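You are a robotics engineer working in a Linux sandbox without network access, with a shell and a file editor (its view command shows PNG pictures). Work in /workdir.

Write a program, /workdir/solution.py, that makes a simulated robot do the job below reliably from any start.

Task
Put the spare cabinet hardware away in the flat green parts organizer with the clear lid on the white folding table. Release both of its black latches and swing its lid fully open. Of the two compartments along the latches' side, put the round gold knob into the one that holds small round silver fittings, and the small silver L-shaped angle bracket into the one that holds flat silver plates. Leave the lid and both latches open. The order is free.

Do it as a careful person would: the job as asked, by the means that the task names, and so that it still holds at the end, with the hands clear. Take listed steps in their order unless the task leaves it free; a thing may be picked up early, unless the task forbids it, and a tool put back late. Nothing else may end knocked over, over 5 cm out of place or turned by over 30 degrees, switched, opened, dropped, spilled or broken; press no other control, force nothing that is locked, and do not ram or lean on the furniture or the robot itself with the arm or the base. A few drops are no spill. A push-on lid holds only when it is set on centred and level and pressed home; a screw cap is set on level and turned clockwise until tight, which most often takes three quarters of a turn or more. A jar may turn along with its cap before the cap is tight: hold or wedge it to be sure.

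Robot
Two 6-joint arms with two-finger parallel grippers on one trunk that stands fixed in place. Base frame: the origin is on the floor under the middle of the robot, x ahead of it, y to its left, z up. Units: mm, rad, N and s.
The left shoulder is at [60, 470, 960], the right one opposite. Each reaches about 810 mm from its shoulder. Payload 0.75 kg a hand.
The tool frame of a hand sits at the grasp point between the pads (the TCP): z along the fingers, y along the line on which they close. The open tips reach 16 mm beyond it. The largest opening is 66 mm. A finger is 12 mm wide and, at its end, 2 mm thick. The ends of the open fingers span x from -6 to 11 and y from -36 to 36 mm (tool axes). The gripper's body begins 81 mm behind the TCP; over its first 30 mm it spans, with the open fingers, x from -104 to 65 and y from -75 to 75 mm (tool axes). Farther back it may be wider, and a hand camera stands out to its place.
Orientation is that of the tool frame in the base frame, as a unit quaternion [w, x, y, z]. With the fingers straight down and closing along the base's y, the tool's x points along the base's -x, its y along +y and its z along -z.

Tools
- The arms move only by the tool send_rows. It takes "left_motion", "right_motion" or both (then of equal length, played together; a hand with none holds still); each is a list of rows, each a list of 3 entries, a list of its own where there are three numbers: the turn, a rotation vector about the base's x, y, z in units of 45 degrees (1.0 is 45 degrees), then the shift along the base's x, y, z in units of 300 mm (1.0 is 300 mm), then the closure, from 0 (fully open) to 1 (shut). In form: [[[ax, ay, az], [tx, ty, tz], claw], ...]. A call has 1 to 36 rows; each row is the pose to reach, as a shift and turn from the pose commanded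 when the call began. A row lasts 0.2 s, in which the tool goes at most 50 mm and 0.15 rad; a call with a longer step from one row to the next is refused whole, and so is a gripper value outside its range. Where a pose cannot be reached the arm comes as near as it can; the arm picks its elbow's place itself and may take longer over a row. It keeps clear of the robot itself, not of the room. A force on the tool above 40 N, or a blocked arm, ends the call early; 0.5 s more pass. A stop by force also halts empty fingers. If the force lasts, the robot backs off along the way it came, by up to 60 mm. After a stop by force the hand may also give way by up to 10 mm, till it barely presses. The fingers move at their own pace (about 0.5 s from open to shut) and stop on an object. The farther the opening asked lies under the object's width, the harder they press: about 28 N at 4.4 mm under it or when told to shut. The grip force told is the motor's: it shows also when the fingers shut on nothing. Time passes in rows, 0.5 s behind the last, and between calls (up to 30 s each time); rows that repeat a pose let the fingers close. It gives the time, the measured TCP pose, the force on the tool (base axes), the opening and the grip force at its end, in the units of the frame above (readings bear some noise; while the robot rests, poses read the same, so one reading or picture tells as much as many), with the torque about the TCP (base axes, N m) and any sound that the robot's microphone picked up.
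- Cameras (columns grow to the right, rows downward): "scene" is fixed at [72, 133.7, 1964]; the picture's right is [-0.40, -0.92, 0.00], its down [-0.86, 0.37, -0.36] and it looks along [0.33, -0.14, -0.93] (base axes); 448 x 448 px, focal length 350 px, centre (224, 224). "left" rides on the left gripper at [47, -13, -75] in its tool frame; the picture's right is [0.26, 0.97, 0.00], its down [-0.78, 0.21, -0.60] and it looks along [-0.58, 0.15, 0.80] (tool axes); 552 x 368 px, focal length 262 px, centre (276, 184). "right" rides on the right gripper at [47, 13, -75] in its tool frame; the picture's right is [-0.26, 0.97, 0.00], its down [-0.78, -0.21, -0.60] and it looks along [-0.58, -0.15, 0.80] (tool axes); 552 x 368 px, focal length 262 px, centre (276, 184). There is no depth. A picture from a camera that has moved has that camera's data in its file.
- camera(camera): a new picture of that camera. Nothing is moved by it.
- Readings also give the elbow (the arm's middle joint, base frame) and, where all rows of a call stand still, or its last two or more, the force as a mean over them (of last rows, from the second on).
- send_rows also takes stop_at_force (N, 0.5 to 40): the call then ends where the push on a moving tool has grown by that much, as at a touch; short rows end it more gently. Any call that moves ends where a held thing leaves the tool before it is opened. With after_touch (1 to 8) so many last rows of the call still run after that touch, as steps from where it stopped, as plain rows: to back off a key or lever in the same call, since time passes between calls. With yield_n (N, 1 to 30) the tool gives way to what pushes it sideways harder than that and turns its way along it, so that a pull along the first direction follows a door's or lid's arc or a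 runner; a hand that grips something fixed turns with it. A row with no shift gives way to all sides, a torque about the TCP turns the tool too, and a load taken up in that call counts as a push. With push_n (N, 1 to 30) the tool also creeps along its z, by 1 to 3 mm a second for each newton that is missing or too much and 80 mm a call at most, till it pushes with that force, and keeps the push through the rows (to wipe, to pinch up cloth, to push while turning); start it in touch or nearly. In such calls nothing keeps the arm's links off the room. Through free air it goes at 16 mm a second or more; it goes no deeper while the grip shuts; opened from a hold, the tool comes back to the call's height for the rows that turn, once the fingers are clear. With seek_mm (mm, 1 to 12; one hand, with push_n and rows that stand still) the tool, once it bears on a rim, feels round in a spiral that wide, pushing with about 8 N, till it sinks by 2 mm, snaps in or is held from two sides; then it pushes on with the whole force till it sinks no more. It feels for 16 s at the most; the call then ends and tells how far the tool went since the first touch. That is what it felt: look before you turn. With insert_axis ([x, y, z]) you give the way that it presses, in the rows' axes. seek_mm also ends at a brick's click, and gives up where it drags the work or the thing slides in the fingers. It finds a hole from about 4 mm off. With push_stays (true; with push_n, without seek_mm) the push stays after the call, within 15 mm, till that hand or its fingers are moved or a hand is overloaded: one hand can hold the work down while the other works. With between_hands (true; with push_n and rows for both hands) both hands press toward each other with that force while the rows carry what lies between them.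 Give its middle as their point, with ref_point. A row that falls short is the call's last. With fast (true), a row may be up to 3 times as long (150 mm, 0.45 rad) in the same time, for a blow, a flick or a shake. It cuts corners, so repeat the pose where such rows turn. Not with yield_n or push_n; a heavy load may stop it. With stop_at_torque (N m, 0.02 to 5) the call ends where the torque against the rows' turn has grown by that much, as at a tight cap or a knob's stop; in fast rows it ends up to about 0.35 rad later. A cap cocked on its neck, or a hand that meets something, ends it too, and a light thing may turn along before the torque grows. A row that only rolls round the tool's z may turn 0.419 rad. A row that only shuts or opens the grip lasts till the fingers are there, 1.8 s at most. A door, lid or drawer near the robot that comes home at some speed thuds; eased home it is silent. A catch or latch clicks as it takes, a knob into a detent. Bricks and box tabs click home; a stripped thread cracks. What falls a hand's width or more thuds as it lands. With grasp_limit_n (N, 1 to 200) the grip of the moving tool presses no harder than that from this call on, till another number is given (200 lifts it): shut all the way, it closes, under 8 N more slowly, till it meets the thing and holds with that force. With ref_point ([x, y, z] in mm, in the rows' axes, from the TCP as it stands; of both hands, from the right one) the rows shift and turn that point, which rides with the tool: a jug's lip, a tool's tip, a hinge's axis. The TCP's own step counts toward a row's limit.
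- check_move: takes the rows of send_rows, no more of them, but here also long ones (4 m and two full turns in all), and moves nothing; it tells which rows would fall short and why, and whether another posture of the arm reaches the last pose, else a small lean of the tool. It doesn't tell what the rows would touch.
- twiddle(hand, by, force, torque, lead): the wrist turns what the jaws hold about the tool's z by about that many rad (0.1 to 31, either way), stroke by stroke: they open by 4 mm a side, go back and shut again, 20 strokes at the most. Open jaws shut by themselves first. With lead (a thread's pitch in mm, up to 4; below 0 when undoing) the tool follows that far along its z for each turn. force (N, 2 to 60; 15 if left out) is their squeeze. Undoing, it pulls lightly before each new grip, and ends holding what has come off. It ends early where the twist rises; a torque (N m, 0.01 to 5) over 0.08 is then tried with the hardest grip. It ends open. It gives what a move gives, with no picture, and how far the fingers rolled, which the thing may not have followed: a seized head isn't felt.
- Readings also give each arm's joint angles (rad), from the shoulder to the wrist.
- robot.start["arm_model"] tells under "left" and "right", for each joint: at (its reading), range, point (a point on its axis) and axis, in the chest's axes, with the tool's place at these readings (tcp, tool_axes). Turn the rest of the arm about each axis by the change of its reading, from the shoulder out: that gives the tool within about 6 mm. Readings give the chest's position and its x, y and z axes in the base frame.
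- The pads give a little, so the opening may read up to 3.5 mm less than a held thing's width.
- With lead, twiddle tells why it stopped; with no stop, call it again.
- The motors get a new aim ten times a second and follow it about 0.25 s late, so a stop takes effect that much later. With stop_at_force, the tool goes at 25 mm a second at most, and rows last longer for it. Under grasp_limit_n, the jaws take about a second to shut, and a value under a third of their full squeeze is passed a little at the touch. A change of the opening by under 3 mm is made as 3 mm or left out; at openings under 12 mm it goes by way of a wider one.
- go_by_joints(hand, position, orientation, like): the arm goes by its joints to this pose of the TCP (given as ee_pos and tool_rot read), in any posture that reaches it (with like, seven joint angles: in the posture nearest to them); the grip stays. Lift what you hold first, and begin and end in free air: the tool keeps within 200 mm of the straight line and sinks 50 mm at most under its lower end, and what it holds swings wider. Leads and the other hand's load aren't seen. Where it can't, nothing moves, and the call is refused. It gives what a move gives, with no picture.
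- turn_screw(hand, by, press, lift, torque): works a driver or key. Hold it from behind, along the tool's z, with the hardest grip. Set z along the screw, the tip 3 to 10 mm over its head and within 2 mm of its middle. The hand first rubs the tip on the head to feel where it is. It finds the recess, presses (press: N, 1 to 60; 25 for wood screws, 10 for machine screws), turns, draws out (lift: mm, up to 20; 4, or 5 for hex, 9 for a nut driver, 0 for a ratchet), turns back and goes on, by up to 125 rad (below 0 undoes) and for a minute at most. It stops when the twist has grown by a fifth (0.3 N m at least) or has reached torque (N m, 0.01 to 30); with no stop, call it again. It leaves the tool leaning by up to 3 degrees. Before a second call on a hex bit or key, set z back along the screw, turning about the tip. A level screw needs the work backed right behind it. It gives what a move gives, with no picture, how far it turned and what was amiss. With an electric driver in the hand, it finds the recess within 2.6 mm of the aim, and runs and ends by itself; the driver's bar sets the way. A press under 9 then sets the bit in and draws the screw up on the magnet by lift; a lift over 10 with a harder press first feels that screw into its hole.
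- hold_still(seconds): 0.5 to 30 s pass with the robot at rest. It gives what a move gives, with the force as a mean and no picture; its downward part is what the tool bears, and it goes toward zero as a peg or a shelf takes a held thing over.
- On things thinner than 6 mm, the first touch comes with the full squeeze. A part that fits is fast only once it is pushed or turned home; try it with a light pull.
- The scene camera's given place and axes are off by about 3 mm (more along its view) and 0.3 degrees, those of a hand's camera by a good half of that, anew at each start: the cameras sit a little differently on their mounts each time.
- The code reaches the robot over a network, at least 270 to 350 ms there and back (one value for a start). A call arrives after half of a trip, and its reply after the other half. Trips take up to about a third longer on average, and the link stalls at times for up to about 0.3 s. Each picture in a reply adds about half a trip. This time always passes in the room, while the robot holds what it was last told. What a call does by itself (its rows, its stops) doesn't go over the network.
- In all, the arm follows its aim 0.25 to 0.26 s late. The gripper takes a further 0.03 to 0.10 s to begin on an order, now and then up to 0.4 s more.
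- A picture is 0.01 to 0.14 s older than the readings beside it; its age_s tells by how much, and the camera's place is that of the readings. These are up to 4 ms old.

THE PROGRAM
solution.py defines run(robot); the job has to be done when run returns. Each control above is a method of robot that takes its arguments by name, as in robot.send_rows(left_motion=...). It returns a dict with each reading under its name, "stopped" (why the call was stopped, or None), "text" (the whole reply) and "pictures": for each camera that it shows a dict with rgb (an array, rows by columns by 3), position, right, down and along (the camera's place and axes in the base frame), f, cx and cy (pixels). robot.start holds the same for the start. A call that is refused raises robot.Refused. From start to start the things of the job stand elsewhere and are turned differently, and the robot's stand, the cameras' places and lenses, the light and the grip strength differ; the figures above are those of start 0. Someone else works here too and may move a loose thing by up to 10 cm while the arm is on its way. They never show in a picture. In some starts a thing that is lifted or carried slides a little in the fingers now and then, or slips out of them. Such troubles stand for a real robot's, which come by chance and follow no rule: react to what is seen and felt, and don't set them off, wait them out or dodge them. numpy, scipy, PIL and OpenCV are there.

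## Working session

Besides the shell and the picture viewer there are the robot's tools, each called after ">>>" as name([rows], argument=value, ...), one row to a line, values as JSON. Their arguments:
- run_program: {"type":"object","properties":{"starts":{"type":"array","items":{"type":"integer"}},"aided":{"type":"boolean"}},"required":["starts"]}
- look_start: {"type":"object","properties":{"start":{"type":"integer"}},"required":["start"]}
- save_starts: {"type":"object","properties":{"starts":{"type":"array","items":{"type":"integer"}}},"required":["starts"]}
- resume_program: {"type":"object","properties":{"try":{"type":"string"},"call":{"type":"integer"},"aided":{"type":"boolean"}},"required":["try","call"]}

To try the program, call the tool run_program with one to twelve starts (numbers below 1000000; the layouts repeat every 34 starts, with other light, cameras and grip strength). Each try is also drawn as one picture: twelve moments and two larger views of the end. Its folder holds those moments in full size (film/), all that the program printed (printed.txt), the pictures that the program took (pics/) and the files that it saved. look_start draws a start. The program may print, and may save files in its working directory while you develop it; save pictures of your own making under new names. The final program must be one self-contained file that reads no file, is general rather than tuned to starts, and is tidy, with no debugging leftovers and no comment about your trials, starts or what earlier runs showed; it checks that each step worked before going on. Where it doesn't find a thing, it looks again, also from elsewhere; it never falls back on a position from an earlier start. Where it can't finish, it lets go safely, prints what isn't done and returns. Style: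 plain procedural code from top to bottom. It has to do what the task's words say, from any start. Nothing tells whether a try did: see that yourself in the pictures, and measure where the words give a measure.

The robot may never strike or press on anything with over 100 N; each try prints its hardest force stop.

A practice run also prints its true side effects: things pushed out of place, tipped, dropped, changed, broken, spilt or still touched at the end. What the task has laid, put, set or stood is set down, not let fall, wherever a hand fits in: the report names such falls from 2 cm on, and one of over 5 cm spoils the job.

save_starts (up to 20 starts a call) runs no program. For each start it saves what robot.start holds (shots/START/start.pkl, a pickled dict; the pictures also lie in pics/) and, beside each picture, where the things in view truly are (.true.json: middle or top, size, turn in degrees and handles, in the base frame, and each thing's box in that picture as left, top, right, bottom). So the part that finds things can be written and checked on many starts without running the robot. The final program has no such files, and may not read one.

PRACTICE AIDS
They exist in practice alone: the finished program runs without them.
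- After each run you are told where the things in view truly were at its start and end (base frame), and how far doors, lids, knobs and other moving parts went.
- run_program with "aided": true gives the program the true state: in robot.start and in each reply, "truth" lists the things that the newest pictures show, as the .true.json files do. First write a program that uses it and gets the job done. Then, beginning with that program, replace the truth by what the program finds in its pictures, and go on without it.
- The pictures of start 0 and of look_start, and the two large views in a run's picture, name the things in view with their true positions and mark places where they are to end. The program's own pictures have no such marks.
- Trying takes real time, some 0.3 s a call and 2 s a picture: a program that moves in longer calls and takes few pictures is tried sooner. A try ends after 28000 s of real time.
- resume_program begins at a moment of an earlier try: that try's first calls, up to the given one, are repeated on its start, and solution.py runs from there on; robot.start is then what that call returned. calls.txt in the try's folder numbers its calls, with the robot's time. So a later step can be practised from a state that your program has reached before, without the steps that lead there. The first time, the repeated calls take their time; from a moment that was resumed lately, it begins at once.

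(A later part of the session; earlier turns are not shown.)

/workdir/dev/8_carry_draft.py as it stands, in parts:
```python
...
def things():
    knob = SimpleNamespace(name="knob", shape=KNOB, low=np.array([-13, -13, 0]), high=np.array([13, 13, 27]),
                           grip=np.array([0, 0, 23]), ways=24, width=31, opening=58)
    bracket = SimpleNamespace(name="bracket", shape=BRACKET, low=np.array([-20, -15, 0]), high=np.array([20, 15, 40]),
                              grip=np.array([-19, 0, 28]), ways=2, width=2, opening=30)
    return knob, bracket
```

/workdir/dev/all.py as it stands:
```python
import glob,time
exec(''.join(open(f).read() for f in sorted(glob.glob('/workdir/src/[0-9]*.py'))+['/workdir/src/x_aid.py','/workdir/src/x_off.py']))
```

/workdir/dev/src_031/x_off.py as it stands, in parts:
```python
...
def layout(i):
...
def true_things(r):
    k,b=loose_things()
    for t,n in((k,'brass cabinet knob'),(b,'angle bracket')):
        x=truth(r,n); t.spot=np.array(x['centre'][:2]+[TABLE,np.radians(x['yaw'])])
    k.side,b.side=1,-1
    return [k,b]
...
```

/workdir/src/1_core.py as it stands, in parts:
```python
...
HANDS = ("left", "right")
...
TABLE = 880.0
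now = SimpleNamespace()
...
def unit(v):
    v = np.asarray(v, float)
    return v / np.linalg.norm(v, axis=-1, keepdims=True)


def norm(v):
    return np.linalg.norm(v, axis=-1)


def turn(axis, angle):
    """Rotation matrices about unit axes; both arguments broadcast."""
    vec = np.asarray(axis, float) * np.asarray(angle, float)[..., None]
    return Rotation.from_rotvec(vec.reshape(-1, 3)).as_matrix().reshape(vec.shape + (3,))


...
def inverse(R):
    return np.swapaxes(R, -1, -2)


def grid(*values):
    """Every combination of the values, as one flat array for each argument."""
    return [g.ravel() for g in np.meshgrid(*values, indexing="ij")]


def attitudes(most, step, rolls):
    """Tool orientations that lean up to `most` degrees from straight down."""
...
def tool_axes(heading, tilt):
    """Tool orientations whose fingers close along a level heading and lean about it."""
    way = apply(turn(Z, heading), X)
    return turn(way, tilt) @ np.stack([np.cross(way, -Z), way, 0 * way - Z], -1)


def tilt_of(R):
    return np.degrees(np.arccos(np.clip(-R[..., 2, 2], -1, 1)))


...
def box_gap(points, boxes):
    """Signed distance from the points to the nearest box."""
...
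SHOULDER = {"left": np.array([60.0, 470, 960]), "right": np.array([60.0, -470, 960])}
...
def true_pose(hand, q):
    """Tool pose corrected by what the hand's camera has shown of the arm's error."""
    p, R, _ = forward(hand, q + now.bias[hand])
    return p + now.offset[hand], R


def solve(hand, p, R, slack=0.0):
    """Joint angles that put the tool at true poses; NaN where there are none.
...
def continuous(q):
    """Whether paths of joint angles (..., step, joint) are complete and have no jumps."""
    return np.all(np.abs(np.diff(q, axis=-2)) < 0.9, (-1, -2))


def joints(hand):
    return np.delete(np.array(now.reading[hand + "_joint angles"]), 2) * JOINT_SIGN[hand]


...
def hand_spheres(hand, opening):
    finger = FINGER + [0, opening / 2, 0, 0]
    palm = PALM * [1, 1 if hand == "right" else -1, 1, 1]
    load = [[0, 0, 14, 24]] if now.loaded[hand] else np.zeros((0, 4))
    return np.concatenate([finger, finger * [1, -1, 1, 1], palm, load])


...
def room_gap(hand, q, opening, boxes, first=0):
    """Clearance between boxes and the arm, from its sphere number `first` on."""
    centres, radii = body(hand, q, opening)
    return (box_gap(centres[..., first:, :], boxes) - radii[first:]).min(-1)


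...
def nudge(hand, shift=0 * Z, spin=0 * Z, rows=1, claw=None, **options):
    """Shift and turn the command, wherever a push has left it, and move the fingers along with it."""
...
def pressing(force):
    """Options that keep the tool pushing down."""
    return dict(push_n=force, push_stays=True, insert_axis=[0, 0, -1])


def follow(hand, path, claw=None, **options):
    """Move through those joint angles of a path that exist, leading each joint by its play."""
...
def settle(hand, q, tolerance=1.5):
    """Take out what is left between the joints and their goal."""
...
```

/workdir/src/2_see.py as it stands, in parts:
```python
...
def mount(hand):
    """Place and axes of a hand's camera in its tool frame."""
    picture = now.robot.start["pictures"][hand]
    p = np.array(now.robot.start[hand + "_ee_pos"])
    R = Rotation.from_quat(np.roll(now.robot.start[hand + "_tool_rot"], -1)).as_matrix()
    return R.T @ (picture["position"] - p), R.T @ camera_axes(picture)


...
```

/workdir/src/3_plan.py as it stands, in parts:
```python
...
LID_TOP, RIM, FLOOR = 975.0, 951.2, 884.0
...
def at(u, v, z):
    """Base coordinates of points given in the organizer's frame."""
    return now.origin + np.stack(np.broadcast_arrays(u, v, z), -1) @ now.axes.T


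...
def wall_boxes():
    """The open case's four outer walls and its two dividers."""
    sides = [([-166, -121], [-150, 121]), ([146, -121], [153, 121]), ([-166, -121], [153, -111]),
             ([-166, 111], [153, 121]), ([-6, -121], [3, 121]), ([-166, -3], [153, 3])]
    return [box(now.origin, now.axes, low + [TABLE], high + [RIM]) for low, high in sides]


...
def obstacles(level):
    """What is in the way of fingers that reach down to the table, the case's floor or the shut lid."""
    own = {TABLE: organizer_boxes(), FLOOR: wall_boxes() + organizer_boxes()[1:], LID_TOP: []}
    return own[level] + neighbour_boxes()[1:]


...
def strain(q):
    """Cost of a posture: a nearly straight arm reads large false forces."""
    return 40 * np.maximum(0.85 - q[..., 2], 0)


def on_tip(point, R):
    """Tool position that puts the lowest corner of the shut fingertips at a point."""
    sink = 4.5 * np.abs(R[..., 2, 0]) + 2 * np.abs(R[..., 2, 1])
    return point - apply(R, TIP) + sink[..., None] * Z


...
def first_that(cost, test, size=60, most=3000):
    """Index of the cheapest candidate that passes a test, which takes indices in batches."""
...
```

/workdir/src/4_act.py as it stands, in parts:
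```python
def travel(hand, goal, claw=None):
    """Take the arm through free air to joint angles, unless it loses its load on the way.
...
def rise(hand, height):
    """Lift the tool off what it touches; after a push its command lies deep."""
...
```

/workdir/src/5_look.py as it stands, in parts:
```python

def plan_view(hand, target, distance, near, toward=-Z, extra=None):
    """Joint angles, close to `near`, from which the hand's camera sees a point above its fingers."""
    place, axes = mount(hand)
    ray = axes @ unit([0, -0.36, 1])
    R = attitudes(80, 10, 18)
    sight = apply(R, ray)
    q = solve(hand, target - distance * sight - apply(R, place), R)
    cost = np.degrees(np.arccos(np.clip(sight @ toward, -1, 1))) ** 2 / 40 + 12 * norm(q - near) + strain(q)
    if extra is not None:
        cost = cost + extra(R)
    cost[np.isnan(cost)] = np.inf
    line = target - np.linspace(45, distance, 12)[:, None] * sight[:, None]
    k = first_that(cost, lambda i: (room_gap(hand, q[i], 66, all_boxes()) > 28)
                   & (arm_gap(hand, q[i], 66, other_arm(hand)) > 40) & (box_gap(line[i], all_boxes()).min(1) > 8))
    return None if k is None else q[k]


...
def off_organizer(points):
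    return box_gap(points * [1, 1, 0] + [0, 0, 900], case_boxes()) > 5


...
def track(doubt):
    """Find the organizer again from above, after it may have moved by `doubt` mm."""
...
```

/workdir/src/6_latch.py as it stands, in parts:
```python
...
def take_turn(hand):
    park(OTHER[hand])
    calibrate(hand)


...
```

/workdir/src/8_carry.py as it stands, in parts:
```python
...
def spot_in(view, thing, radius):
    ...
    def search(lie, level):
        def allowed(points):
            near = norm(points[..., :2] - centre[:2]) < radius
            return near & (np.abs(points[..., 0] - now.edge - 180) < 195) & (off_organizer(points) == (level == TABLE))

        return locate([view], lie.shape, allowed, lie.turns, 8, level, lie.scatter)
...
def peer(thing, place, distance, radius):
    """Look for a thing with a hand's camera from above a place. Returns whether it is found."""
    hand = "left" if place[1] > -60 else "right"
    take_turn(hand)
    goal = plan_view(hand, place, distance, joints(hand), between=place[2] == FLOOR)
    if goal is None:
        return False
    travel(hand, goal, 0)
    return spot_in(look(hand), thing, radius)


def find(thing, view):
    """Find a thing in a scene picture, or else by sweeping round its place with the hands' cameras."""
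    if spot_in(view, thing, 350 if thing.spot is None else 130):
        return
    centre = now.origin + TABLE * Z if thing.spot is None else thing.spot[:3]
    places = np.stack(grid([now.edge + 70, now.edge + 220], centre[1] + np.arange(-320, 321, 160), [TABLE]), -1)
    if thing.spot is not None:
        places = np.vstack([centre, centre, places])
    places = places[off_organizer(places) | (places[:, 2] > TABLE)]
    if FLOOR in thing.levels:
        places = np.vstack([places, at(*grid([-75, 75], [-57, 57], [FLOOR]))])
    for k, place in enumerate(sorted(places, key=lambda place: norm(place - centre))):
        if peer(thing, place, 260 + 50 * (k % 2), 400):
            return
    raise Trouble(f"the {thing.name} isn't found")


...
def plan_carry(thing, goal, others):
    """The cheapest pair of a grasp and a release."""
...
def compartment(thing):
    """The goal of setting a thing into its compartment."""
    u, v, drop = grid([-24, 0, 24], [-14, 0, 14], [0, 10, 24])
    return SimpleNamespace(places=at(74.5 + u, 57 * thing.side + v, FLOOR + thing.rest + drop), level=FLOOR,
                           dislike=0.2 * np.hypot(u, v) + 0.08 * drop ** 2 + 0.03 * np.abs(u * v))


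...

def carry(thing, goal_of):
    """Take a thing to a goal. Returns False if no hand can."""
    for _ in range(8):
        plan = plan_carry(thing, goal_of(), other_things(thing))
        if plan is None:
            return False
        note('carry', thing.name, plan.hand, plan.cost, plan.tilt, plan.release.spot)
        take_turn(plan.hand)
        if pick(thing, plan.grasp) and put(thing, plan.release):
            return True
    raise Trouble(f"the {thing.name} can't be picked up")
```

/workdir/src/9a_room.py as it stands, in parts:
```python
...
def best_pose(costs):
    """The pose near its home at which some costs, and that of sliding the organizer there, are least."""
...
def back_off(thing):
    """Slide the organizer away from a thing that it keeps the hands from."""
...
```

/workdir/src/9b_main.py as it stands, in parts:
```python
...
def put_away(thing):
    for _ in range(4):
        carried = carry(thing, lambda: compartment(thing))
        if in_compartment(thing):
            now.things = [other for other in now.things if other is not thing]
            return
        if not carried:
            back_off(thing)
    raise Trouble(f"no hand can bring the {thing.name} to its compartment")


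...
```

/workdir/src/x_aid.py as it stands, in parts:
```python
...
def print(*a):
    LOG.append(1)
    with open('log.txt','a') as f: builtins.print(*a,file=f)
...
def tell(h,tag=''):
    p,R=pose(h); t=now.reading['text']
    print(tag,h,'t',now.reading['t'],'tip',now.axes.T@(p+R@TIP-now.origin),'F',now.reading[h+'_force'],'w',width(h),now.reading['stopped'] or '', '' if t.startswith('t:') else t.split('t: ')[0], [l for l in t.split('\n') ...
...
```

```bash
cd /workdir; export OMP_NUM_THREADS=1; python - <<'E'
p='/workdir/src/5_look.py'; s=open(p).read()
s=s.replace('''def plan_view(hand, target, distance, near, toward=-Z, extra=None):
    """Joint angles, close to `near`, from which the hand's camera sees a point above its fingers."""
    place, axes = mount(hand)
    ray = axes @ unit([0, -0.36, 1])''','''def plan_view(hand, target, distance, toward=-Z, between=False, extra=None):
    """Joint angles from which the hand's camera sees a point above its open fingers, or between them."""
    place, axes = mount(hand)
    ray = axes @ unit([0, 0.25 if between else -0.36, 1])''').replace("12 * norm(q - near)","12 * norm(q - joints(hand))")
open(p,'w').write(s)
import re,glob
for p in glob.glob('/workdir/src/[0-9]*.py'):
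    s=open(p).read(); t=re.sub(r"(plan_view\(.*?), joints\(hand\)",r"\1",s)
    if t!=s: open(p,'w').write(t)
E
grep -n "plan_view(" src/*.py; cat runs/03[4-9]*/log.txt runs/04*/log.txt | grep "spot knob" | sed 's/.*\] //' | awk '$1>60{print int($1/40)*40}' | sort -n | uniq -c | tr '\n' ';'
cat > dev/p17.py <<'E'
exec(open('/workdir/dev/all.py').read())
def note(*a): pass
r=[layout(i) and [t.spot[0]-now.edge for t in true_things(layout(i))] for i in range(34)]; print(np.min(r,0),np.max(r,0))
for i in [25,20,17,4,13]:
    r=layout(i); now.things=true_things(r); now.home=now.origin,now.axes
    now.latch={-1:60,1:60}; now.origin,now.axes=best_pose(working_costs); now.lid=105
    k=now.things[0]; out=[]
    for u,v in [(74,-57),(27,-85),(20,-95),(74,-95),(125,-57),(20,-57),(128,-95),(-19,-20),(-75,-57),(-75,57),(-130,57),(-75,95)]:
        k.spot=np.append(at(u,v,FLOOR),0); p=plan_carry(k,compartment(k),[]); out.append('-' if p is None else '%s%d'%(p.hand[0],p.cost))
    for u,v in zip(*grid([-75,75],[-57,57])):
        pl=at(u,v,FLOOR)
        for h in HANDS:
            q=plan_view(h,pl,260,between=True)
            if q is None: out.append('|-'); continue
            p,R=true_pose(h,q); out.append('|%s%.0f'%(h[0],np.degrees(np.arccos(unit(p+R@mount(h)[0]-pl)[2]))))
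    print(i,now.origin,*out,flush=True)
E
time python dev/p17.py
```

```text
src/5_look.py:3:def plan_view(hand, target, distance, toward=-Z, between=False, extra=None):
src/6_latch.py:10:        goal = plan_view(hand, at(110, 0, LID_TOP), distance)
src/7_lid.py:32:            goal = plan_view(hand, target, distance, unit(target - SHOULDER[hand] - 400 * Z))
src/8_carry.py:63:    goal = plan_view(hand, place, distance, between=place[2] == FLOOR)
src/9a_room.py:232:            goal = plan_view(hand, np.array([now.edge + x, SHOULDER[hand][1], TABLE]), 380,
     10 200;      7 240;     11 280;     16 320;     10 360;      5 400;     21 440;     56 480;     38 520;     20 560;      6 600;      1 640;      2 680;[47. 20.] [169. 165.]
25 [ 390.  -117.8    0. ] r5 - - r18 r12 r17 - - r9 r5 r23 r21 |- |- |- |- |- |- |- |-
20 [ 404.  -164.2    0. ] r4 - - r18 r12 r15 - - r6 r5 r23 r18 |- |- |- |- |- |- |- |-Traceback (most recent call last):
  File "/workdir/dev/p17.py", line 9, in <module>
    k.spot=np.append(at(u,v,FLOOR),0); p=plan_carry(k,compartment(k),[]); out.append('-' if p is None else '%s%d'%(p.hand[0],p.cost))
                                         ~~~~~~~~~~^^^^^^^^^^^^^^^^^^^^^
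  File "<string>", line 1435, in plan_carry
  File "<string>", line 1391, in plan_grasp
  File "<string>", line 750, in obstacles
KeyError: np.float64(883.9999999999999)

real	1m25.268s
user	1m24.319s
sys	0m0.169s
```

```bash
cd /workdir; export OMP_NUM_THREADS=1; cat > dev/p17.py <<'E'
exec(open('/workdir/dev/all.py').read())
def note(*a): pass
r=layout(25); now.things=true_things(r); now.home=now.origin,now.axes
now.latch={-1:60,1:60}; now.lid=105
k=now.things[0]
for u,v in [(27,-85),(23,-89),(18,-97),(74,-97)]:
    k.spot=np.array([*at(u,v,FLOOR)[:2],FLOOR,0])
    for opening in (42,38):
        heading,lean,tilt=grid(np.arange(24)*np.pi/12,np.arange(-40,41,10),np.arange(-48,49,8))
        R=tool_axes(heading,np.radians(tilt))@turn(X,np.radians(lean))
        for z in (23,32):
            p=k.spot[:3]+z*Z; own=hand_spheres('right',opening); c=p+own[:,:3]@inverse(R)
            g=(box_gap(c,wall_boxes())-own[:,3]).min(1); j=g.argmax(); print(u,v,opening,z,'%.1f'%g[j],lean[j],tilt[j])
E
time python dev/p17.py
```

```text
27 -85 42 23 0.8 -40 0
27 -85 42 32 1.0 -10 -32
27 -85 38 23 2.1 -40 0
27 -85 38 32 2.6 -10 -32
23 -89 42 23 -3.0 -10 -32
23 -89 42 32 -3.0 -10 -32
23 -89 38 23 -1.9 -40 0
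23 -89 38 32 -1.4 -10 -32
18 -97 42 23 -5.9 0 24
18 -97 42 32 -5.8 10 48
18 -97 38 23 -6.2 -40 -32
18 -97 38 32 -6.1 -40 -40
74 -97 42 23 5.7 0 -16
74 -97 42 32 5.7 0 -16
74 -97 38 23 5.7 0 -16
74 -97 38 32 5.7 0 -16
real	0m1.939s
user	0m1.758s
sys	0m0.141s
```

```bash
cd /workdir; for f in $(grep -l "LOST\|NOT HELD" runs/0[23]*/log.txt); do echo == $f; grep -B3 "LOST\|NOT HELD" $f | grep -v "spot\|sight" | cut -c1-150; done | head -50; grep -h "left the tool" runs/0[0-3]*/log.txt runs/0[0-3]*/printed.txt | cut -c1-120 | head
```

```text
== runs/029_start26/log.txt
at thing left t 60.5 tip [-186.6  179.2  885.3] F [13.0, -8.1, -4.9] w 56.0   
gripped left t 62.1 tip [-187.3  180.   886. ] F [13.1, -6.9, 0.4] w 28.4   
put left t 66.5 tip [-167.7  167.9 1004.4] F [1.8, -1.5, 0.9] w 0.0 stopped in row 6 (left hand): the held thing left the tool; the commanded pose is 
    LOST knob [ 370.4  244.2 1019.5]
--
at thing right t 133.0 tip [-68.9 -91.6 983.1] F [-9.3, -19.2, -7.4] w 56.0   
gripped right t 134.8 tip [-68.7 -90.8 983.4] F [-6.5, -16.2, -4.8] w 0.0   
    NOT HELD True
    LOST knob [ 292.1  -21.6 1033.8]
== runs/029_start7/log.txt
at thing left t 453.7 tip [-180.6 -207.3  893.9] F [-0.8, 0.8, -11.4] w 28.0   
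gripped left t 455.8 tip [-180.9 -206.3  895.4] F [1.1, 1.3, -2.3] w 1.5   
    holds 23.22
    NOT HELD True
    LOST bracket [321.8 235.4 908.6]
--
at thing left t 488.2 tip [-177.8 -207.3  893.8] F [-8.5, 8.2, -0.2] w 27.5   
gripped left t 490.0 tip [-177.1 -205.8  894.7] F [-5.1, 6.7, 0.9] w 1.5   
    holds 17.44
    NOT HELD True
    LOST bracket [320.7 234.7 907. ]
--
at thing left t 525.7 tip [-175.8 -211.2  896.4] F [10.0, -10.7, -3.4] w 27.5   
gripped left t 527.4 tip [-175.3 -211.9  896.6] F [9.0, -9.1, 0.0] w 1.5   
    holds 65.12
    NOT HELD True
    LOST bracket [318.9 234.2 908.2]
--
at thing left t 560.5 tip [-178.6 -208.8  892.7] F [0.4, -2.6, 7.6] w 27.5   
gripped left t 562.2 tip [-178.9 -207.   891.4] F [2.7, -7.4, 10.0] w 1.5   
    holds 25.99
    NOT HELD True
    LOST bracket [322.9 238.  904.4]
--
at thing left t 598.0 tip [-180.5 -206.5  896.1] F [9.6, -10.2, -4.1] w 27.5   
gripped left t 599.7 tip [-181.2 -207.2  895.7] F [7.7, -8.1, 0.0] w 1.5   
    holds 22.49
    NOT HELD True
    LOST bracket [324.5 234.4 908.6]
--
at thing left t 635.8 tip [-178.5 -205.7  895.4] F [0.9, -1.0, 7.1] w 27.5   
gripped left t 637.5 tip [-178.9 -205.9  893.9] F [1.4, -4.7, 9.7] w 1.5   
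    holds 40.36
    NOT HELD True
    LOST bracket [326.1 235.4 906.9]
--
at thing left t 670.2 tip [-181.5 -202.4  895.2] F [-1.2, 1.2, -9.5] w 27.5   
gripped left t 671.9 tip [-181.3 -202.4  895.8] F [2.4, -4.8, 0.1] w 1.5   
    holds 17.10
put left t 66.5 tip [-167.7  167.9 1004.4] F [1.8, -1.5, 0.9] w 0.0 stopped in row 6 (left hand): the held thing left th
put right t 476.8 tip [233.  -86.2 940.7] F [-15.6, -20.1, -7.4] w 0.0 stopped in row 1 (right hand): the held thing lef
put left t 88.1 tip [-206.8 -101.6  945.7] F [-7.5, 3.7, -3.1] w 0.0 stopped in row 1 (left hand): the held thing left t
put right t 573.2 tip [ -43.2 -162.2  975.8] F [3.4, 8.7, 3.4] w 0.0 stopped in row 5 (right hand): the held thing left 
shut 6.8 left t 251.3 tip [177.5  65.  968.8] F [-3.6, 5.7, -2.0] w 0.0 stopped in row 6 (left hand): the held thing lef
stopped in row 9 (left hand): the held thing left the tool; the commanded pose is now the measured one
stopped in row 1 (left hand): the held thing left the tool; the commanded pose is now the measured one
```

```bash
cd /workdir; export OMP_NUM_THREADS=1; python - <<'E'
p='/workdir/src/8_carry.py'; s=open(p).read()
s=s.replace('''            near = norm(points[..., :2] - centre[:2]) < radius
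            return near & (np.abs(points[..., 0] - now.edge - 180) < 195) & (off_organizer(points) == (level == TABLE))
''','''            in_reach = (points[..., 0] > now.edge - 15) & (points[..., 0] < now.edge + 320)
            there = off_organizer(points) & in_reach if level == TABLE else ~off_organizer(points)
            return there & (norm(points[..., :2] - centre[:2]) < radius)
''')
s=s.replace("between=place[2] == FLOOR)","between=not off_organizer(place))")
s=s.replace('''    if thing.spot is not None:
        places = np.vstack([centre, centre, places])
    places = places[off_organizer(places) | (places[:, 2] > TABLE)]
    if FLOOR in thing.levels:
        places = np.vstack([places, at(*grid([-75, 75], [-57, 57], [FLOOR]))])
    for k, place in enumerate(sorted(places, key=lambda place: norm(place - centre))):
''','''    places = [place for place in [centre, centre, *places] if off_organizer(place)]
    if max(thing.levels) > TABLE:
        places += list(at(*grid([-75, 75], [-57, 57], [RIM])))
    for k, place in enumerate(sorted(places, key=lambda place: norm((place - centre)[:2]))):
''')
s=s.replace('''def carry(thing, goal_of):''','''def draw_out(thing):
    """Draw a thing out of a corner of the case toward the compartment's middle, under the shut fingertips."""
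    top = thing.spot[:3] + thing.lie.high[2] * Z
    way = at(*np.sign((top - now.origin) @ now.axes)[:2] * [75, 57], top[2]) - top
    R = attitudes(50, 10, 12)[:, None]
    p = on_tip(top + np.array([80 * Z, 10 * Z, way, way + 80 * Z]), R)
    for hand in sorted(HANDS, key=lambda hand: norm(top - SHOULDER[hand])):
        q = solve(hand, p, R)
        cost = np.where(continuous(q), tilt_of(R[:, 0]) + strain(q).max(1), np.inf)
        k = first_that(cost, lambda i: room_gap(hand, q[i], 0, obstacles(FLOOR)).min(1) > 4)
        if k is not None:
            take_turn(hand)
            travel(hand, q[k, 0], 1)
            follow(hand, q[k, 1:2])
            settle(hand, q[k, 1])
            tell(hand, 'over')
            if nudge(hand, rows=12, **pressing(4)):
                tell(hand, 'on')
                nudge(hand, way, rows=10, **pressing(4))
            tell(hand, 'drawn')
            rise(hand, 80)
            return find(thing, track(4))


def carry(thing, goal_of):''')
open(p,'w').write(s)
p='/workdir/src/9b_main.py'; s=open(p).read()
s=s.replace('''        if not carried:
            back_off(thing)
''','''        if not carried and thing.spot[2] == FLOOR:
            draw_out(thing)
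        elif not carried:
            back_off(thing)
''')
open(p,'w').write(s)
E
grep -n "peer(" src/*.py
cat > dev/p17.py <<'E'
exec(open('/workdir/dev/all.py').read())
def note(*a): pass
for i in [25,17,4,13]:
    r=layout(i); now.things=true_things(r); now.home=now.origin,now.axes
    now.latch={-1:60,1:60}; now.lid=105; out=[]
    for u,v in zip(*grid([-75,75],[-57,57])):
        pl=at(u,v,RIM)
        for h in HANDS:
            q=plan_view(h,pl,260,between=True)
            if q is None: out.append('-'); continue
            p,R=true_pose(h,q); out.append('%s%.0f'%(h[0],np.degrees(np.arccos(unit(p+R@mount(h)[0]-pl)[2]))))
        out.append('%.0f |'%pl[1])
    print(i,now.origin,*out,flush=True)
E
time python dev/p17.py
```

```text
src/8_carry.py:60:def peer(thing, place, distance, radius):
src/8_carry.py:81:        if peer(thing, place, 260 + 50 * (k % 2), 400):
src/8_carry.py:180:        thing.seen_elsewhere = peer(thing, thing.spot[:3], 230, 30) or norm(thing.spot[:3] - planned[:3]) < 14
25 [ 390.  -117.8    0. ] l14 r10 -62 | l26 r7 -176 | l11 r12 -59 | l21 r7 -173 |
17 [500.9 -76.7   0. ] l29 r14 -115 | l31 r9 -170 | l14 r11 16 | l12 r10 -38 |
4 [475.2  77.6   0. ] l4 r20 168 | l11 r30 129 | l12 r10 26 | l14 r14 -12 |
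13 [527.4 -27.7   0. ] l11 r16 51 | l30 r21 44 | l20 r12 -99 | l30 r17 -106 |
real	0m0.949s
user	0m0.855s
sys	0m0.087s
```

```bash
cd /workdir; export OMP_NUM_THREADS=1; python - <<'E'
p='/workdir/src/8_carry.py'; s=open(p).read()
s=s.replace('''    hand = "left" if place[1] > -60 else "right"
    take_turn(hand)
    goal = plan_view(hand, place, distance, between=not off_organizer(place))
''','''    hand, inside = "left" if place[1] > -60 else "right", not off_organizer(place)
    take_turn(hand)
    goal = plan_view(hand, np.append(place[:2], RIM if inside else TABLE), distance, between=inside)
''')
s=s.replace('''    places = [place for place in [centre, centre, *places] if off_organizer(place)]
    if max(thing.levels) > TABLE:
        places += list(at(*grid([-75, 75], [-57, 57], [RIM])))
    for k, place in enumerate(sorted(places, key=lambda place: norm((place - centre)[:2]))):
''','''    places = [centre] * 2 * (thing.spot is not None) + list(places[off_organizer(places)])
    if max(thing.levels) > TABLE:
        places += list(at(*grid([-75, 75], [-57, 57], [TABLE])))
    for k, place in enumerate(sorted(places, key=lambda place: norm(place - centre))):
''')
open(p,'w').write(s)
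E
./mk e26
```

```text
(no output)
```

>>> run_program(starts=[20,25,17,1,10,11], aided=true)

```text
start 20: the program ran to its end; ended at 358 s after 195 calls; force stops 1, the hardest at 41 N; side effects: none; picture: runs/042_start20/film.png
truly, at the start (base frame, mm): organizer left latch middle [245.0, -102.0, 957.0], turned to 0.0 degrees (shut 0.0, open 60.0); organizer right latch middle [248.0, -232.0, 957.0], turned to 0.0 degrees (shut 0.0, open 60.0); organizer lid middle [404.0, -164.0, 970.0], turned to -0.0 degrees (shut 0.0, open 105.0); brass cabinet knob middle [401.0, 67.0, 893.0], turned 91.0 degrees; organizer's front right compartment top [331.0, -222.0, 884.0], turned -87.0 degrees; angle bracket middle [307.0, 60.0, 900.0], turned 80.0 degrees; organizer's front left compartment top [329.0, -108.0, 884.0], turned -87.0 degrees; impact driver middle [380.0, -450.0, 1018.0], turned 10.0 degrees; impact driver chuck middle [459.0, -436.0, 1071.0], turned to 0.0 degrees (shut 0.0, open 360.0); impact driver battery middle [385.0, -449.0, 908.0], turned 10.0 degrees; plinth clip pack middle [400.0, 440.0, 896.0], turned 0.0 degrees; green parts cup middle [320.0, 310.0, 935.0], turned -90.0 degrees; impact driver battery release catch middle [444.0, -439.0, 908.0], turned to -0.0 degrees (shut 0.0, open 14.0); lid middle [550.0, -640.0, 1120.0], turned -90.0 degrees; cam fitting middle [305.0, 325.0, 890.0], turned -95.0 degrees; cam fitting middle [335.0, 325.0, 890.0], turned -93.0 degrees
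truly, at the end (base frame, mm): organizer left latch middle [184.0, -95.0, 941.0], turned to 60.0 degrees (shut 0.0, open 60.0); organizer right latch middle [192.0, -225.0, 941.0], turned to 60.0 degrees (shut 0.0, open 60.0); organizer lid middle [590.0, -135.0, 1105.0], turned to 104.8 degrees (shut 0.0, open 105.0); brass cabinet knob middle [306.0, -206.0, 897.0], turned 107.0 degrees; organizer's front right compartment top [303.0, -210.0, 884.0], turned -85.0 degrees; angle bracket middle [297.0, -96.0, 907.0], turned 35.0 degrees; organizer's front left compartment top [296.0, -96.0, 884.0], turned -85.0 degrees; impact driver middle [380.0, -450.0, 1018.0], turned 10.0 degrees; impact driver chuck middle [459.0, -436.0, 1071.0], turned to 0.0 degrees (shut 0.0, open 360.0); twist drill bit middle [300.0, -620.0, 884.0], turned -90.0 degrees; lid middle [550.0, -640.0, 1120.0], turned -90.0 degrees; impact driver battery middle [385.0, -449.0, 908.0], turned 10.0 degrees; impact driver battery release catch middle [444.0, -439.0, 908.0], turned to -0.0 degrees (shut 0.0, open 14.0); green parts cup middle [320.0, 310.0, 935.0], turned -90.0 degrees; water bottle middle [550.0, -640.0, 1001.0], turned -90.0 degrees; cam fitting middle [305.0, 325.0, 890.0], turned -95.0 degrees
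truly, parts that move: organizer left latch turns from 0 (shut) to 60 (open) degrees: 0 at the start, 0 to 60 on the way, 60 at the end; organizer right latch turns from 0 (shut) to 60 (open) degrees: 0 at the start, 0 to 60 on the way, 60 at the end; organizer lid turns from 0 (shut) to 105 (open) degrees: -0 at the start, -0 to 104.8 on the way, 104.8 at the end; impact driver chuck turns from 0 (shut) to 360 (open) degrees: 0 at the start, 0 to 0 on the way, 0 at the end; impact driver battery release catch turns from 0 (shut) to 14 (open) degrees: -0 at the start, -0 to -0 on the way, -0 at the end; impact driver direction switch slides from 0 (shut) to 7 (open) mm: 0 at the start, 0 to 0 on the way, 0 at the end; impact driver trigger slides from 0 (shut) to 8 (open) mm: -0 at the start, -0 to -0 on the way, -0 at the end
key 2
no drop pose
drop knob (array([ -14.2, -206.5,  894. ]), 75)
 found [ -21.6 -206.8  880. ]
drop knob (array([ 46.8, -61. , 907. ]), 180)
 found [ 37.2 -63.  884. ]
cpu 73 t 354

start 25: the program ran to its end; ended at 344 s after 194 calls; force stops 0; side effects: none; picture: runs/042_start25/film.png
truly, at the start (base frame, mm): organizer left latch middle [233.0, -51.0, 957.0], turned to 0.0 degrees (shut 0.0, open 60.0); organizer right latch middle [231.0, -181.0, 957.0], turned to 0.0 degrees (shut 0.0, open 60.0); organizer lid middle [390.0, -119.0, 970.0], turned to -0.0 degrees (shut 0.0, open 105.0); brass cabinet knob middle [405.0, 52.0, 893.0], turned -142.0 degrees; angle bracket middle [312.0, 73.0, 900.0], turned 115.0 degrees; impact driver middle [380.0, -450.0, 1018.0], turned 10.0 degrees; impact driver chuck middle [459.0, -436.0, 1071.0], turned to 0.0 degrees (shut 0.0, open 360.0); impact driver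 battery middle [385.0, -449.0, 908.0], turned 10.0 degrees; plinth clip pack middle [400.0, 440.0, 896.0], turned 0.0 degrees; green parts cup middle [320.0, 310.0, 935.0], turned -90.0 degrees; lid middle [550.0, -640.0, 1120.0], turned -90.0 degrees; cam fitting middle [305.0, 325.0, 890.0], turned -95.0 degrees; cam fitting middle [335.0, 325.0, 890.0], turned -93.0 degrees; twist drill bit middle [300.0, -620.0, 884.0], turned -90.0 degrees; cam fitting middle [304.0, 296.0, 890.0], turned -88.0 degrees; cam fitting middle [336.0, 294.0, 890.0], turned -93.0 degrees
truly, at the end (base frame, mm): organizer left latch middle [198.0, -112.0, 941.0], turned to 60.0 degrees (shut 0.0, open 60.0); organizer right latch middle [213.0, -241.0, 941.0], turned to 60.0 degrees (shut 0.0, open 60.0); organizer lid middle [606.0, -129.0, 1105.0], turned to 105.0 degrees (shut 0.0, open 105.0); brass cabinet knob middle [325.0, -218.0, 897.0], turned 25.0 degrees; organizer's front right compartment top [322.0, -220.0, 884.0], turned -81.0 degrees; angle bracket middle [317.0, -108.0, 910.0], turned -37.0 degrees; organizer's front left compartment top [309.0, -107.0, 884.0], turned -81.0 degrees; impact driver middle [380.0, -450.0, 1018.0], turned 10.0 degrees; impact driver chuck middle [459.0, -436.0, 1071.0], turned to 0.0 degrees (shut 0.0, open 360.0); twist drill bit middle [300.0, -620.0, 884.0], turned -90.0 degrees; lid middle [550.0, -640.0, 1120.0], turned -90.0 degrees; impact driver battery middle [385.0, -449.0, 908.0], turned 10.0 degrees; plinth clip pack middle [400.0, 440.0, 896.0], turned 0.0 degrees; water bottle middle [550.0, -640.0, 1001.0], turned -90.0 degrees; green parts cup middle [320.0, 310.0, 935.0], turned -90.0 degrees
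truly, parts that move: organizer left latch turns from 0 (shut) to 60 (open) degrees: 0 at the start, 0 to 60 on the way, 60 at the end; organizer right latch turns from 0 (shut) to 60 (open) degrees: 0 at the start, 0 to 60 on the way, 60 at the end; organizer lid turns from 0 (shut) to 105 (open) degrees: -0 at the start, -0 to 105 on the way, 105 at the end; impact driver chuck turns from 0 (shut) to 360 (open) degrees: 0 at the start, 0 to 0 on the way, 0 at the end; impact driver direction switch slides from 0 (shut) to 7 (open) mm: 0 at the start, 0 to 0 on the way, 0 at the end; impact driver trigger slides from 0 (shut) to 8 (open) mm: -0 at the start, -0 to -0 on the way, -0 at the end; impact driver battery release catch turns from 0 (shut) to 14 (open) degrees: -0 at the start, -0 to -0 on the way, -0 at the end
key 1
no drop pose
drop knob (array([-76.1, -44.6, 897. ]), 0)
 found [-78.6 -48.2 884. ]
cpu 59 t 340

start 17: the program ran to its end; ended at 1074 s after 425 calls; force stops 0; side effects: bracket was dropped, not set down; angle bracket was let fall 11 cm into its place; picture: runs/042_start17/film.png
truly, at the start (base frame, mm): organizer left latch middle [482.0, 93.0, 957.0], turned to 0.0 degrees (shut 0.0, open 60.0); organizer right latch middle [368.0, 31.0, 957.0], turned to 0.0 degrees (shut 0.0, open 60.0); organizer lid middle [501.0, -77.0, 970.0], turned to -0.0 degrees (shut 0.0, open 105.0); brass cabinet knob middle [498.0, 171.0, 893.0], turned -72.0 degrees; angle bracket middle [392.0, 160.0, 900.0], turned 31.0 degrees; organizer's front left compartment top [515.0, 16.0, 884.0], turned -149.0 degrees; impact driver middle [480.0, -350.0, 1018.0], turned 10.0 degrees; impact driver direction switch middle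 [491.0, -352.0, 1039.0], slid to 0.0 (shut 0.0, open 7.0); green parts cup middle [420.0, 410.0, 935.0], turned -90.0 degrees; twist drill bit middle [400.0, -520.0, 884.0], turned -90.0 degrees; impact driver chuck middle [559.0, -336.0, 1071.0], turned to 0.0 degrees (shut 0.0, open 360.0); cam fitting middle [435.0, 425.0, 890.0], turned -93.0 degrees; carpenter pencil middle [417.0, 330.0, 883.0], turned 0.0 degrees; impact driver battery middle [485.0, -349.0, 908.0], turned 10.0 degrees; plinth clip pack middle [500.0, 540.0, 896.0], turned 0.0 degrees; lid middle [650.0, -540.0, 1120.0], turned -90.0 degrees
truly, at the end (base frame, mm): organizer left latch middle [458.0, 132.0, 942.0], turned to 57.2 degrees (shut 0.0, open 60.0); organizer right latch middle [336.0, 87.0, 941.0], turned to 60.0 degrees (shut 0.0, open 60.0); organizer lid middle [539.0, -268.0, 1105.0], turned to 105.0 degrees (shut 0.0, open 105.0); brass cabinet knob middle [344.0, -27.0, 897.0], turned 143.0 degrees; organizer's front right compartment top [383.0, -14.0, 884.0], turned -157.0 degrees; angle bracket middle [400.0, 6.0, 886.0], turned -176.0 degrees; organizer's front left compartment top [489.0, 26.0, 884.0], turned -157.0 degrees; twist drill bit middle [400.0, -520.0, 884.0], turned -90.0 degrees; impact driver middle [480.0, -350.0, 1018.0], turned 10.0 degrees; green parts cup middle [420.0, 410.0, 935.0], turned -90.0 degrees; plinth clip pack middle [500.0, 540.0, 896.0], turned 0.0 degrees; impact driver chuck middle [559.0, -336.0, 1071.0], turned to 0.0 degrees (shut 0.0, open 360.0); lid middle [650.0, -540.0, 1120.0], turned -90.0 degrees; impact driver battery middle [485.0, -349.0, 908.0], turned 10.0 degrees; carpenter pencil middle [417.0, 330.0, 883.0],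 turned 0.0 degrees
truly, parts that move: organizer left latch turns from 0 (shut) to 60 (open) degrees: 0 at the start, 0 to 60 on the way, 57.2 at the end; organizer right latch turns from 0 (shut) to 60 (open) degrees: 0 at the start, 0 to 60 on the way, 60 at the end; organizer lid turns from 0 (shut) to 105 (open) degrees: -0 at the start, -0 to 105 on the way, 105 at the end; impact driver direction switch slides from 0 (shut) to 7 (open) mm: 0 at the start, 0 to 0 on the way, 0 at the end; impact driver chuck turns from 0 (shut) to 360 (open) degrees: 0 at the start, 0 to 0 on the way, 0 at the end; open hinge carton front flap turns from 0 (shut) to 120 (open) degrees: 62 at the start, 61.3 to 62 on the way, 61.3 at the end; open hinge carton right flap turns from 0 (shut) to 120 (open) degrees: 92 at the start, 92 to 92 on the way, 92 at the end; impact driver trigger slides from 0 (shut) to 8 (open) mm: -0 at the start, -0 to -0 on the way, -0 at the end
key 0
no drop pose
drop bracket (array([ 48. ,  27.4, 886. ]), 135)
 found [-74.4 -59.1 884. ]
Setback: no hand can bring the bracket to its compartment.
Setback: no hand can bring the bracket to its compartment.
Setback: no hand can bring the bracket to its compartment.
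Setback: no hand can bring the bracket to its compartment.
Not done: the bracket isn't put away.
cpu 232 t 1073

start 1: the program ran to its end; ended at 927 s after 378 calls; force stops 0; side effects: bracket was dropped, not set down; angle bracket was let fall 9 cm into its place; picture: runs/042_start1/film.png
truly, at the start (base frame, mm): organizer left latch middle [467.0, 89.0, 957.0], turned to 0.0 degrees (shut 0.0, open 60.0); organizer right latch middle [337.0, 79.0, 957.0], turned to 0.0 degrees (shut 0.0, open 60.0); organizer lid middle [414.0, -73.0, 970.0], turned to -0.0 degrees (shut 0.0, open 105.0); brass cabinet knob middle [405.0, 222.0, 893.0], turned 88.0 degrees; organizer's front right compartment top [351.0, -3.0, 884.0], turned -174.0 degrees; angle bracket middle [339.0, 206.0, 900.0], turned -102.0 degrees; green parts cup middle [370.0, 460.0, 935.0], turned -90.0 degrees; impact driver middle [430.0, -300.0, 1018.0], turned 10.0 degrees; cam fitting middle [355.0, 475.0, 890.0], turned -95.0 degrees; cam fitting middle [354.0, 446.0, 890.0], turned -88.0 degrees; twist drill bit middle [350.0, -470.0, 884.0], turned -90.0 degrees; cam fitting middle [385.0, 475.0, 890.0], turned -93.0 degrees; cam fitting middle [386.0, 444.0, 890.0], turned -93.0 degrees; impact driver chuck middle [509.0, -286.0, 1071.0], turned to 0.0 degrees (shut 0.0, open 360.0); carpenter pencil middle [367.0, 380.0, 883.0], turned 0.0 degrees; lid middle [600.0, -490.0, 1120.0], turned -90.0 degrees
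truly, at the end (base frame, mm): organizer left latch middle [472.0, 142.0, 941.0], turned to 60.0 degrees (shut 0.0, open 60.0); organizer right latch middle [342.0, 135.0, 941.0], turned to 60.0 degrees (shut 0.0, open 60.0); organizer lid middle [430.0, -265.0, 1105.0], turned to 105.0 degrees (shut 0.0, open 105.0); brass cabinet knob middle [360.0, 31.0, 897.0], turned 20.0 degrees; organizer's front right compartment top [356.0, 24.0, 884.0], turned -175.0 degrees; angle bracket middle [370.0, -20.0, 899.0], turned 38.0 degrees; organizer's front left compartment top [470.0, 31.0, 884.0], turned -175.0 degrees; green parts cup middle [370.0, 460.0, 935.0], turned -90.0 degrees; twist drill bit middle [350.0, -470.0, 884.0], turned -90.0 degrees; impact driver middle [430.0, -300.0, 1018.0], turned 10.0 degrees; impact driver trigger middle [463.0, -294.0, 1025.0], slid to -0.0 (shut 0.0, open 8.0); carpenter pencil middle [368.0, 380.0, 883.0], turned 0.0 degrees; impact driver chuck middle [509.0, -286.0, 1071.0], turned to 0.0 degrees (shut 0.0, open 360.0); water bottle middle [600.0, -490.0, 1001.0], turned -90.0 degrees; impact driver battery middle [435.0, -299.0, 908.0], turned 10.0 degrees; cup hinge middle [400.0, 300.0, 888.0], turned -30.0 degrees
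truly, parts that move: organizer left latch turns from 0 (shut) to 60 (open) degrees: 0 at the start, 0 to 60 on the way, 60 at the end; organizer right latch turns from 0 (shut) to 60 (open) degrees: 0 at the start, 0 to 60 on the way, 60 at the end; organizer lid turns from 0 (shut) to 105 (open) degrees: -0 at the start, -0 to 105 on the way, 105 at the end; impact driver chuck turns from 0 (shut) to 360 (open) degrees: 0 at the start, 0 to 0 on the way, 0 at the end; impact driver battery release catch turns from 0 (shut) to 14 (open) degrees: -0 at the start, -0 to -0 on the way, -0 at the end; open hinge carton right flap turns from 0 (shut) to 120 (open) degrees: 92 at the start, 92 to 92.1 on the way, 92.1 at the end; open hinge carton front flap turns from 0 (shut) to 120 (open) degrees: 61.5 at the start, 61.1 to 61.5 on the way, 61.1 at the end; impact driver trigger slides from 0 (shut) to 8 (open) mm: -0 at the start, -0 to -0 on the way, -0 at the end
key 0
no drop pose
drop bracket (array([ 29.8,  50.1, 899. ]), 90)
 found [-56.9 -68.1 884. ]
Setback: no hand can bring the bracket to its compartment.
Setback: no hand can bring the bracket to its compartment.
Setback: no hand can bring the bracket to its compartment.
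Setback: no hand can bring the bracket to its compartment.
Not done: the bracket isn't put away.
cpu 205 t 924

start 10: the program ran to its end; ended at 319 s after 197 calls; force stops 3, the hardest at 54 N; side effects: none; picture: runs/042_start10/film.png
truly, at the start (base frame, mm): organizer left latch middle [269.0, -178.0, 957.0], turned to 0.0 degrees (shut 0.0, open 60.0); organizer right latch middle [283.0, -307.0, 957.0], turned to 0.0 degrees (shut 0.0, open 60.0); organizer lid middle [433.0, -226.0, 970.0], turned to -0.0 degrees (shut 0.0, open 105.0); brass cabinet knob middle [329.0, -11.0, 893.0], turned -70.0 degrees; organizer's front right compartment top [365.0, -291.0, 884.0], turned -82.0 degrees; angle bracket middle [299.0, 52.0, 900.0], turned 164.0 degrees; organizer's front left compartment top [353.0, -177.0, 884.0], turned -82.0 degrees; impact driver middle [380.0, -450.0, 1018.0], turned 10.0 degrees; impact driver chuck middle [459.0, -436.0, 1071.0], turned to 0.0 degrees (shut 0.0, open 360.0); impact driver battery middle [385.0, -449.0, 908.0], turned 10.0 degrees; plinth clip pack middle [400.0, 440.0, 896.0], turned 0.0 degrees; green parts cup middle [320.0, 310.0, 935.0], turned -90.0 degrees; impact driver battery release catch middle [444.0, -439.0, 908.0], turned to -0.0 degrees (shut 0.0, open 14.0); lid middle [550.0, -640.0, 1120.0], turned -90.0 degrees; cam fitting middle [305.0, 325.0, 890.0], turned -95.0 degrees; cam fitting middle [335.0, 325.0, 890.0], turned -93.0 degrees
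truly, at the end (base frame, mm): organizer left latch middle [204.0, -196.0, 941.0], turned to 60.0 degrees (shut 0.0, open 60.0); organizer right latch middle [234.0, -322.0, 941.0], turned to 60.0 degrees (shut 0.0, open 60.0); organizer lid middle [612.0, -166.0, 1105.0], turned to 105.0 degrees (shut 0.0, open 105.0); brass cabinet knob middle [355.0, -308.0, 897.0], turned -180.0 degrees; organizer's front right compartment top [340.0, -289.0, 884.0], turned -75.0 degrees; angle bracket middle [309.0, -179.0, 910.0], turned 138.0 degrees; organizer's front left compartment top [314.0, -178.0, 884.0], turned -75.0 degrees; impact driver middle [380.0, -450.0, 1018.0], turned 10.0 degrees; impact driver chuck middle [459.0, -436.0, 1071.0], turned to 0.0 degrees (shut 0.0, open 360.0); twist drill bit middle [300.0, -620.0, 884.0], turned -90.0 degrees; impact driver battery middle [385.0, -449.0, 908.0], turned 10.0 degrees; plinth clip pack middle [400.0, 440.0, 896.0], turned 0.0 degrees; impact driver battery release catch middle [444.0, -439.0, 908.0], turned to -0.0 degrees (shut 0.0, open 14.0); green parts cup middle [320.0, 310.0, 935.0], turned -90.0 degrees; cam fitting middle [305.0, 325.0, 890.0], turned -95.0 degrees; cam fitting middle [319.0, -328.0, 890.0], turned -95.0 degrees
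truly, parts that move: organizer left latch turns from 0 (shut) to 60 (open) degrees: 0 at the start, 0 to 60 on the way, 60 at the end; organizer right latch turns from 0 (shut) to 60 (open) degrees: 0 at the start, 0 to 60 on the way, 60 at the end; organizer lid turns from 0 (shut) to 105 (open) degrees: -0 at the start, -0 to 105 on the way, 105 at the end; impact driver chuck turns from 0 (shut) to 360 (open) degrees: 0 at the start, 0 to 0 on the way, 0 at the end; impact driver battery release catch turns from 0 (shut) to 14 (open) degrees: -0 at the start, -0 to -0 on the way, -0 at the end; impact driver trigger slides from 0 (shut) to 8 (open) mm: -0 at the start, -0 to -0 on the way, -0 at the end; impact driver direction switch slides from 0 (shut) to 7 (open) mm: -0 at the start, -0 to -0 on the way, 0 at the end
key 0
drop knob (array([ 78.7, -54.8, 897. ]), 0)
 found [ 75.9 -53.9 884. ]
drop bracket (array([116.3,  54.6, 904. ]), 0)
 found [109.2  46.4 884. ]
cpu 35 t 315

start 11: the program ran to its end; ended at 1770 s after 675 calls; force stops 2, the hardest at 42 N; side effects: bracket was dropped, not set down; angle bracket was let fall 10 cm into its place; picture: runs/042_start11/film.png
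truly, at the start (base frame, mm): organizer left latch middle [328.0, -107.0, 957.0], turned to 0.0 degrees (shut 0.0, open 60.0); organizer right latch middle [457.0, -117.0, 957.0], turned to 0.0 degrees (shut 0.0, open 60.0); organizer lid middle [406.0, 45.0, 970.0], turned to -0.0 degrees (shut 0.0, open 105.0); brass cabinet knob middle [382.0, 277.0, 893.0], turned -122.0 degrees; organizer's front right compartment top [456.0, -33.0, 884.0], turned -3.0 degrees; angle bracket middle [311.0, 272.0, 900.0], turned 131.0 degrees; organizer's front left compartment top [343.0, -24.0, 884.0], turned -3.0 degrees; green parts cup middle [320.0, 510.0, 935.0], turned -90.0 degrees; lid middle [550.0, -440.0, 1120.0], turned -90.0 degrees; impact driver middle [380.0, -250.0, 1018.0], turned 10.0 degrees; cam fitting middle [304.0, 496.0, 890.0], turned -88.0 degrees; cam fitting middle [336.0, 494.0, 890.0], turned -93.0 degrees; cam fitting middle [305.0, 525.0, 890.0], turned -95.0 degrees; cam fitting middle [335.0, 525.0, 890.0], turned -93.0 degrees; carpenter pencil middle [317.0, 430.0, 883.0], turned 0.0 degrees; twist drill bit middle [300.0, -420.0, 884.0], turned -90.0 degrees
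truly, at the end (base frame, mm): organizer left latch middle [269.0, -98.0, 941.0], turned to 60.0 degrees (shut 0.0, open 60.0); organizer right latch middle [390.0, -143.0, 941.0], turned to 60.0 degrees (shut 0.0, open 60.0); organizer lid middle [470.0, 258.0, 1105.0], turned to 105.0 degrees (shut 0.0, open 105.0); brass cabinet knob middle [421.0, -35.0, 897.0], turned -140.0 degrees; organizer's front right compartment top [422.0, -36.0, 884.0], turned -18.0 degrees; angle bracket middle [499.0, 131.0, 899.0], turned -52.0 degrees; organizer's front left compartment top [315.0, 3.0, 884.0], turned -18.0 degrees; green parts cup middle [320.0, 510.0, 935.0], turned -90.0 degrees; plinth clip pack middle [391.0, 642.0, 896.0], turned 0.0 degrees; carpenter pencil middle [318.0, 430.0, 883.0], turned 0.0 degrees; lid middle [550.0, -440.0, 1120.0], turned -90.0 degrees; twist drill bit middle [300.0, -420.0, 884.0], turned -90.0 degrees; impact driver middle [380.0, -250.0, 1018.0], turned 10.0 degrees; cup hinge middle [350.0, 350.0, 888.0], turned -30.0 degrees; water bottle middle [550.0, -440.0, 1001.0], turned -90.0 degrees; impact driver chuck middle [459.0, -236.0, 1071.0], turned to 0.0 degrees (shut 0.0, open 360.0)
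truly, parts that move: organizer left latch turns from 0 (shut) to 60 (open) degrees: 0 at the start, 0 to 60 on the way, 60 at the end; organizer right latch turns from 0 (shut) to 60 (open) degrees: 0 at the start, 0 to 60 on the way, 60 at the end; organizer lid turns from 0 (shut) to 105 (open) degrees: -0 at the start, -0 to 105 on the way, 105 at the end; impact driver chuck turns from 0 (shut) to 360 (open) degrees: 0 at the start, 0 to 0 on the way, 0 at the end; open hinge carton front flap turns from 0 (shut) to 120 (open) degrees: 62 at the start, 61.3 to 62 on the way, 61.3 at the end; open hinge carton right flap turns from 0 (shut) to 120 (open) degrees: 92 at the start, 92 to 92.1 on the way, 92.1 at the end; impact driver battery release catch turns from 0 (shut) to 14 (open) degrees: -0 at the start, -0 to -0 on the way, -0 at the end; impact driver direction switch slides from 0 (shut) to 7 (open) mm: 0 at the start, 0 to 0 on the way, 0 at the end
key 2
no drop pose
drop bracket (array([-106.2,   73.3,  899. ]), 90)
 found [-41.6 -62.9 884. ]
Setback: the bracket can't be picked up.
Setback: the bracket can't be picked up.
Setback: the bracket can't be picked up.
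Setback: the bracket can't be picked up.
Not done: the bracket isn't put away.
cpu 573 t 1768
```

```bash
cd /workdir; ls runs | tail -7; for s in 17 1 11; do echo == $s; grep -A14 "^drop bracket" runs/042_start$s/log.txt | grep -v "above\|sight" | cut -c1-140 | head -9; done; grep -c "^over\|^drawn" runs/042_start*/log.txt
```

```text
041_start25
042_start1
042_start10
042_start11
042_start17
042_start20
042_start25
== 17
drop bracket (array([ 48. ,  27.4, 886. ]), 135)
    spot bracket [350.6 100.  880.   -0. ] -43.14 
    spot bracket [ 448.6 -396.2  880.     1.8] 40.82 
    spot bracket [576.3 -72.  884.    5.1] 58.85 tipped
    spot bracket [587.7 -71.7 884.    0.6] 209.53 
 found [-74.4 -59.1 884. ]
over right t 498.8 tip [-74.3 -58.5 936.8] F [23.6, 19.0, 2.6] w 0.0   
on right t 502.0 tip [-74.1 -59.5 919.7] F [19.0, 14.4, 7.1] w 0.0   
drawn right t 504.8 tip [-74.  -59.7 921.7] F [21.2, 17.4, 9.4] w 0.0   
== 1
drop bracket (array([ 29.8,  50.1, 899. ]), 90)
    spot bracket [356.3 185.5 880.    0. ] -247.07 
    spot bracket [503.6 -46.8 884.    0.8] 264.27 
 found [-56.9 -68.1 884. ]
over right t 482.3 tip [-60.7 -68.5 928.1] F [17.0, 17.3, -1.5] w 0.0   
on right t 485.6 tip [-61.4 -66.9 907.7] F [8.7, 9.9, 3.6] w 0.0   
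drawn right t 488.6 tip [-70.8 -56.5 896.7] F [14.7, 20.0, 10.9] w 0.0   
    spot bracket [490.2 -56.5 884.    6.2] -22.67 
    spot bracket [487.  -59.9 884.    3. ] 132.54 
== 11
drop bracket (array([-106.2,   73.3,  899. ]), 90)
    spot bracket [341.  131.7 884.   -0. ] 37.05 
    spot bracket [337.1 124.3 884.   -0.1] 477.72 
 found [-41.6 -62.9 884. ]
    carry bracket left 15.48 0 [304.   12.9 884.    3.9]
    spot bracket [341.8 210.7 884.    5.6] -0.00 
    spot bracket [386.6 181.6 884.    6. ] 150.09 tipped
    spot bracket [362.1 196.2 884.    5.9] 30.60 
    spot bracket [361.5 183.  884.    2.7] 38.96 
runs/042_start1/log.txt:16
runs/042_start10/log.txt:0
runs/042_start11/log.txt:8
runs/042_start17/log.txt:26
runs/042_start20/log.txt:0
runs/042_start25/log.txt:0
```

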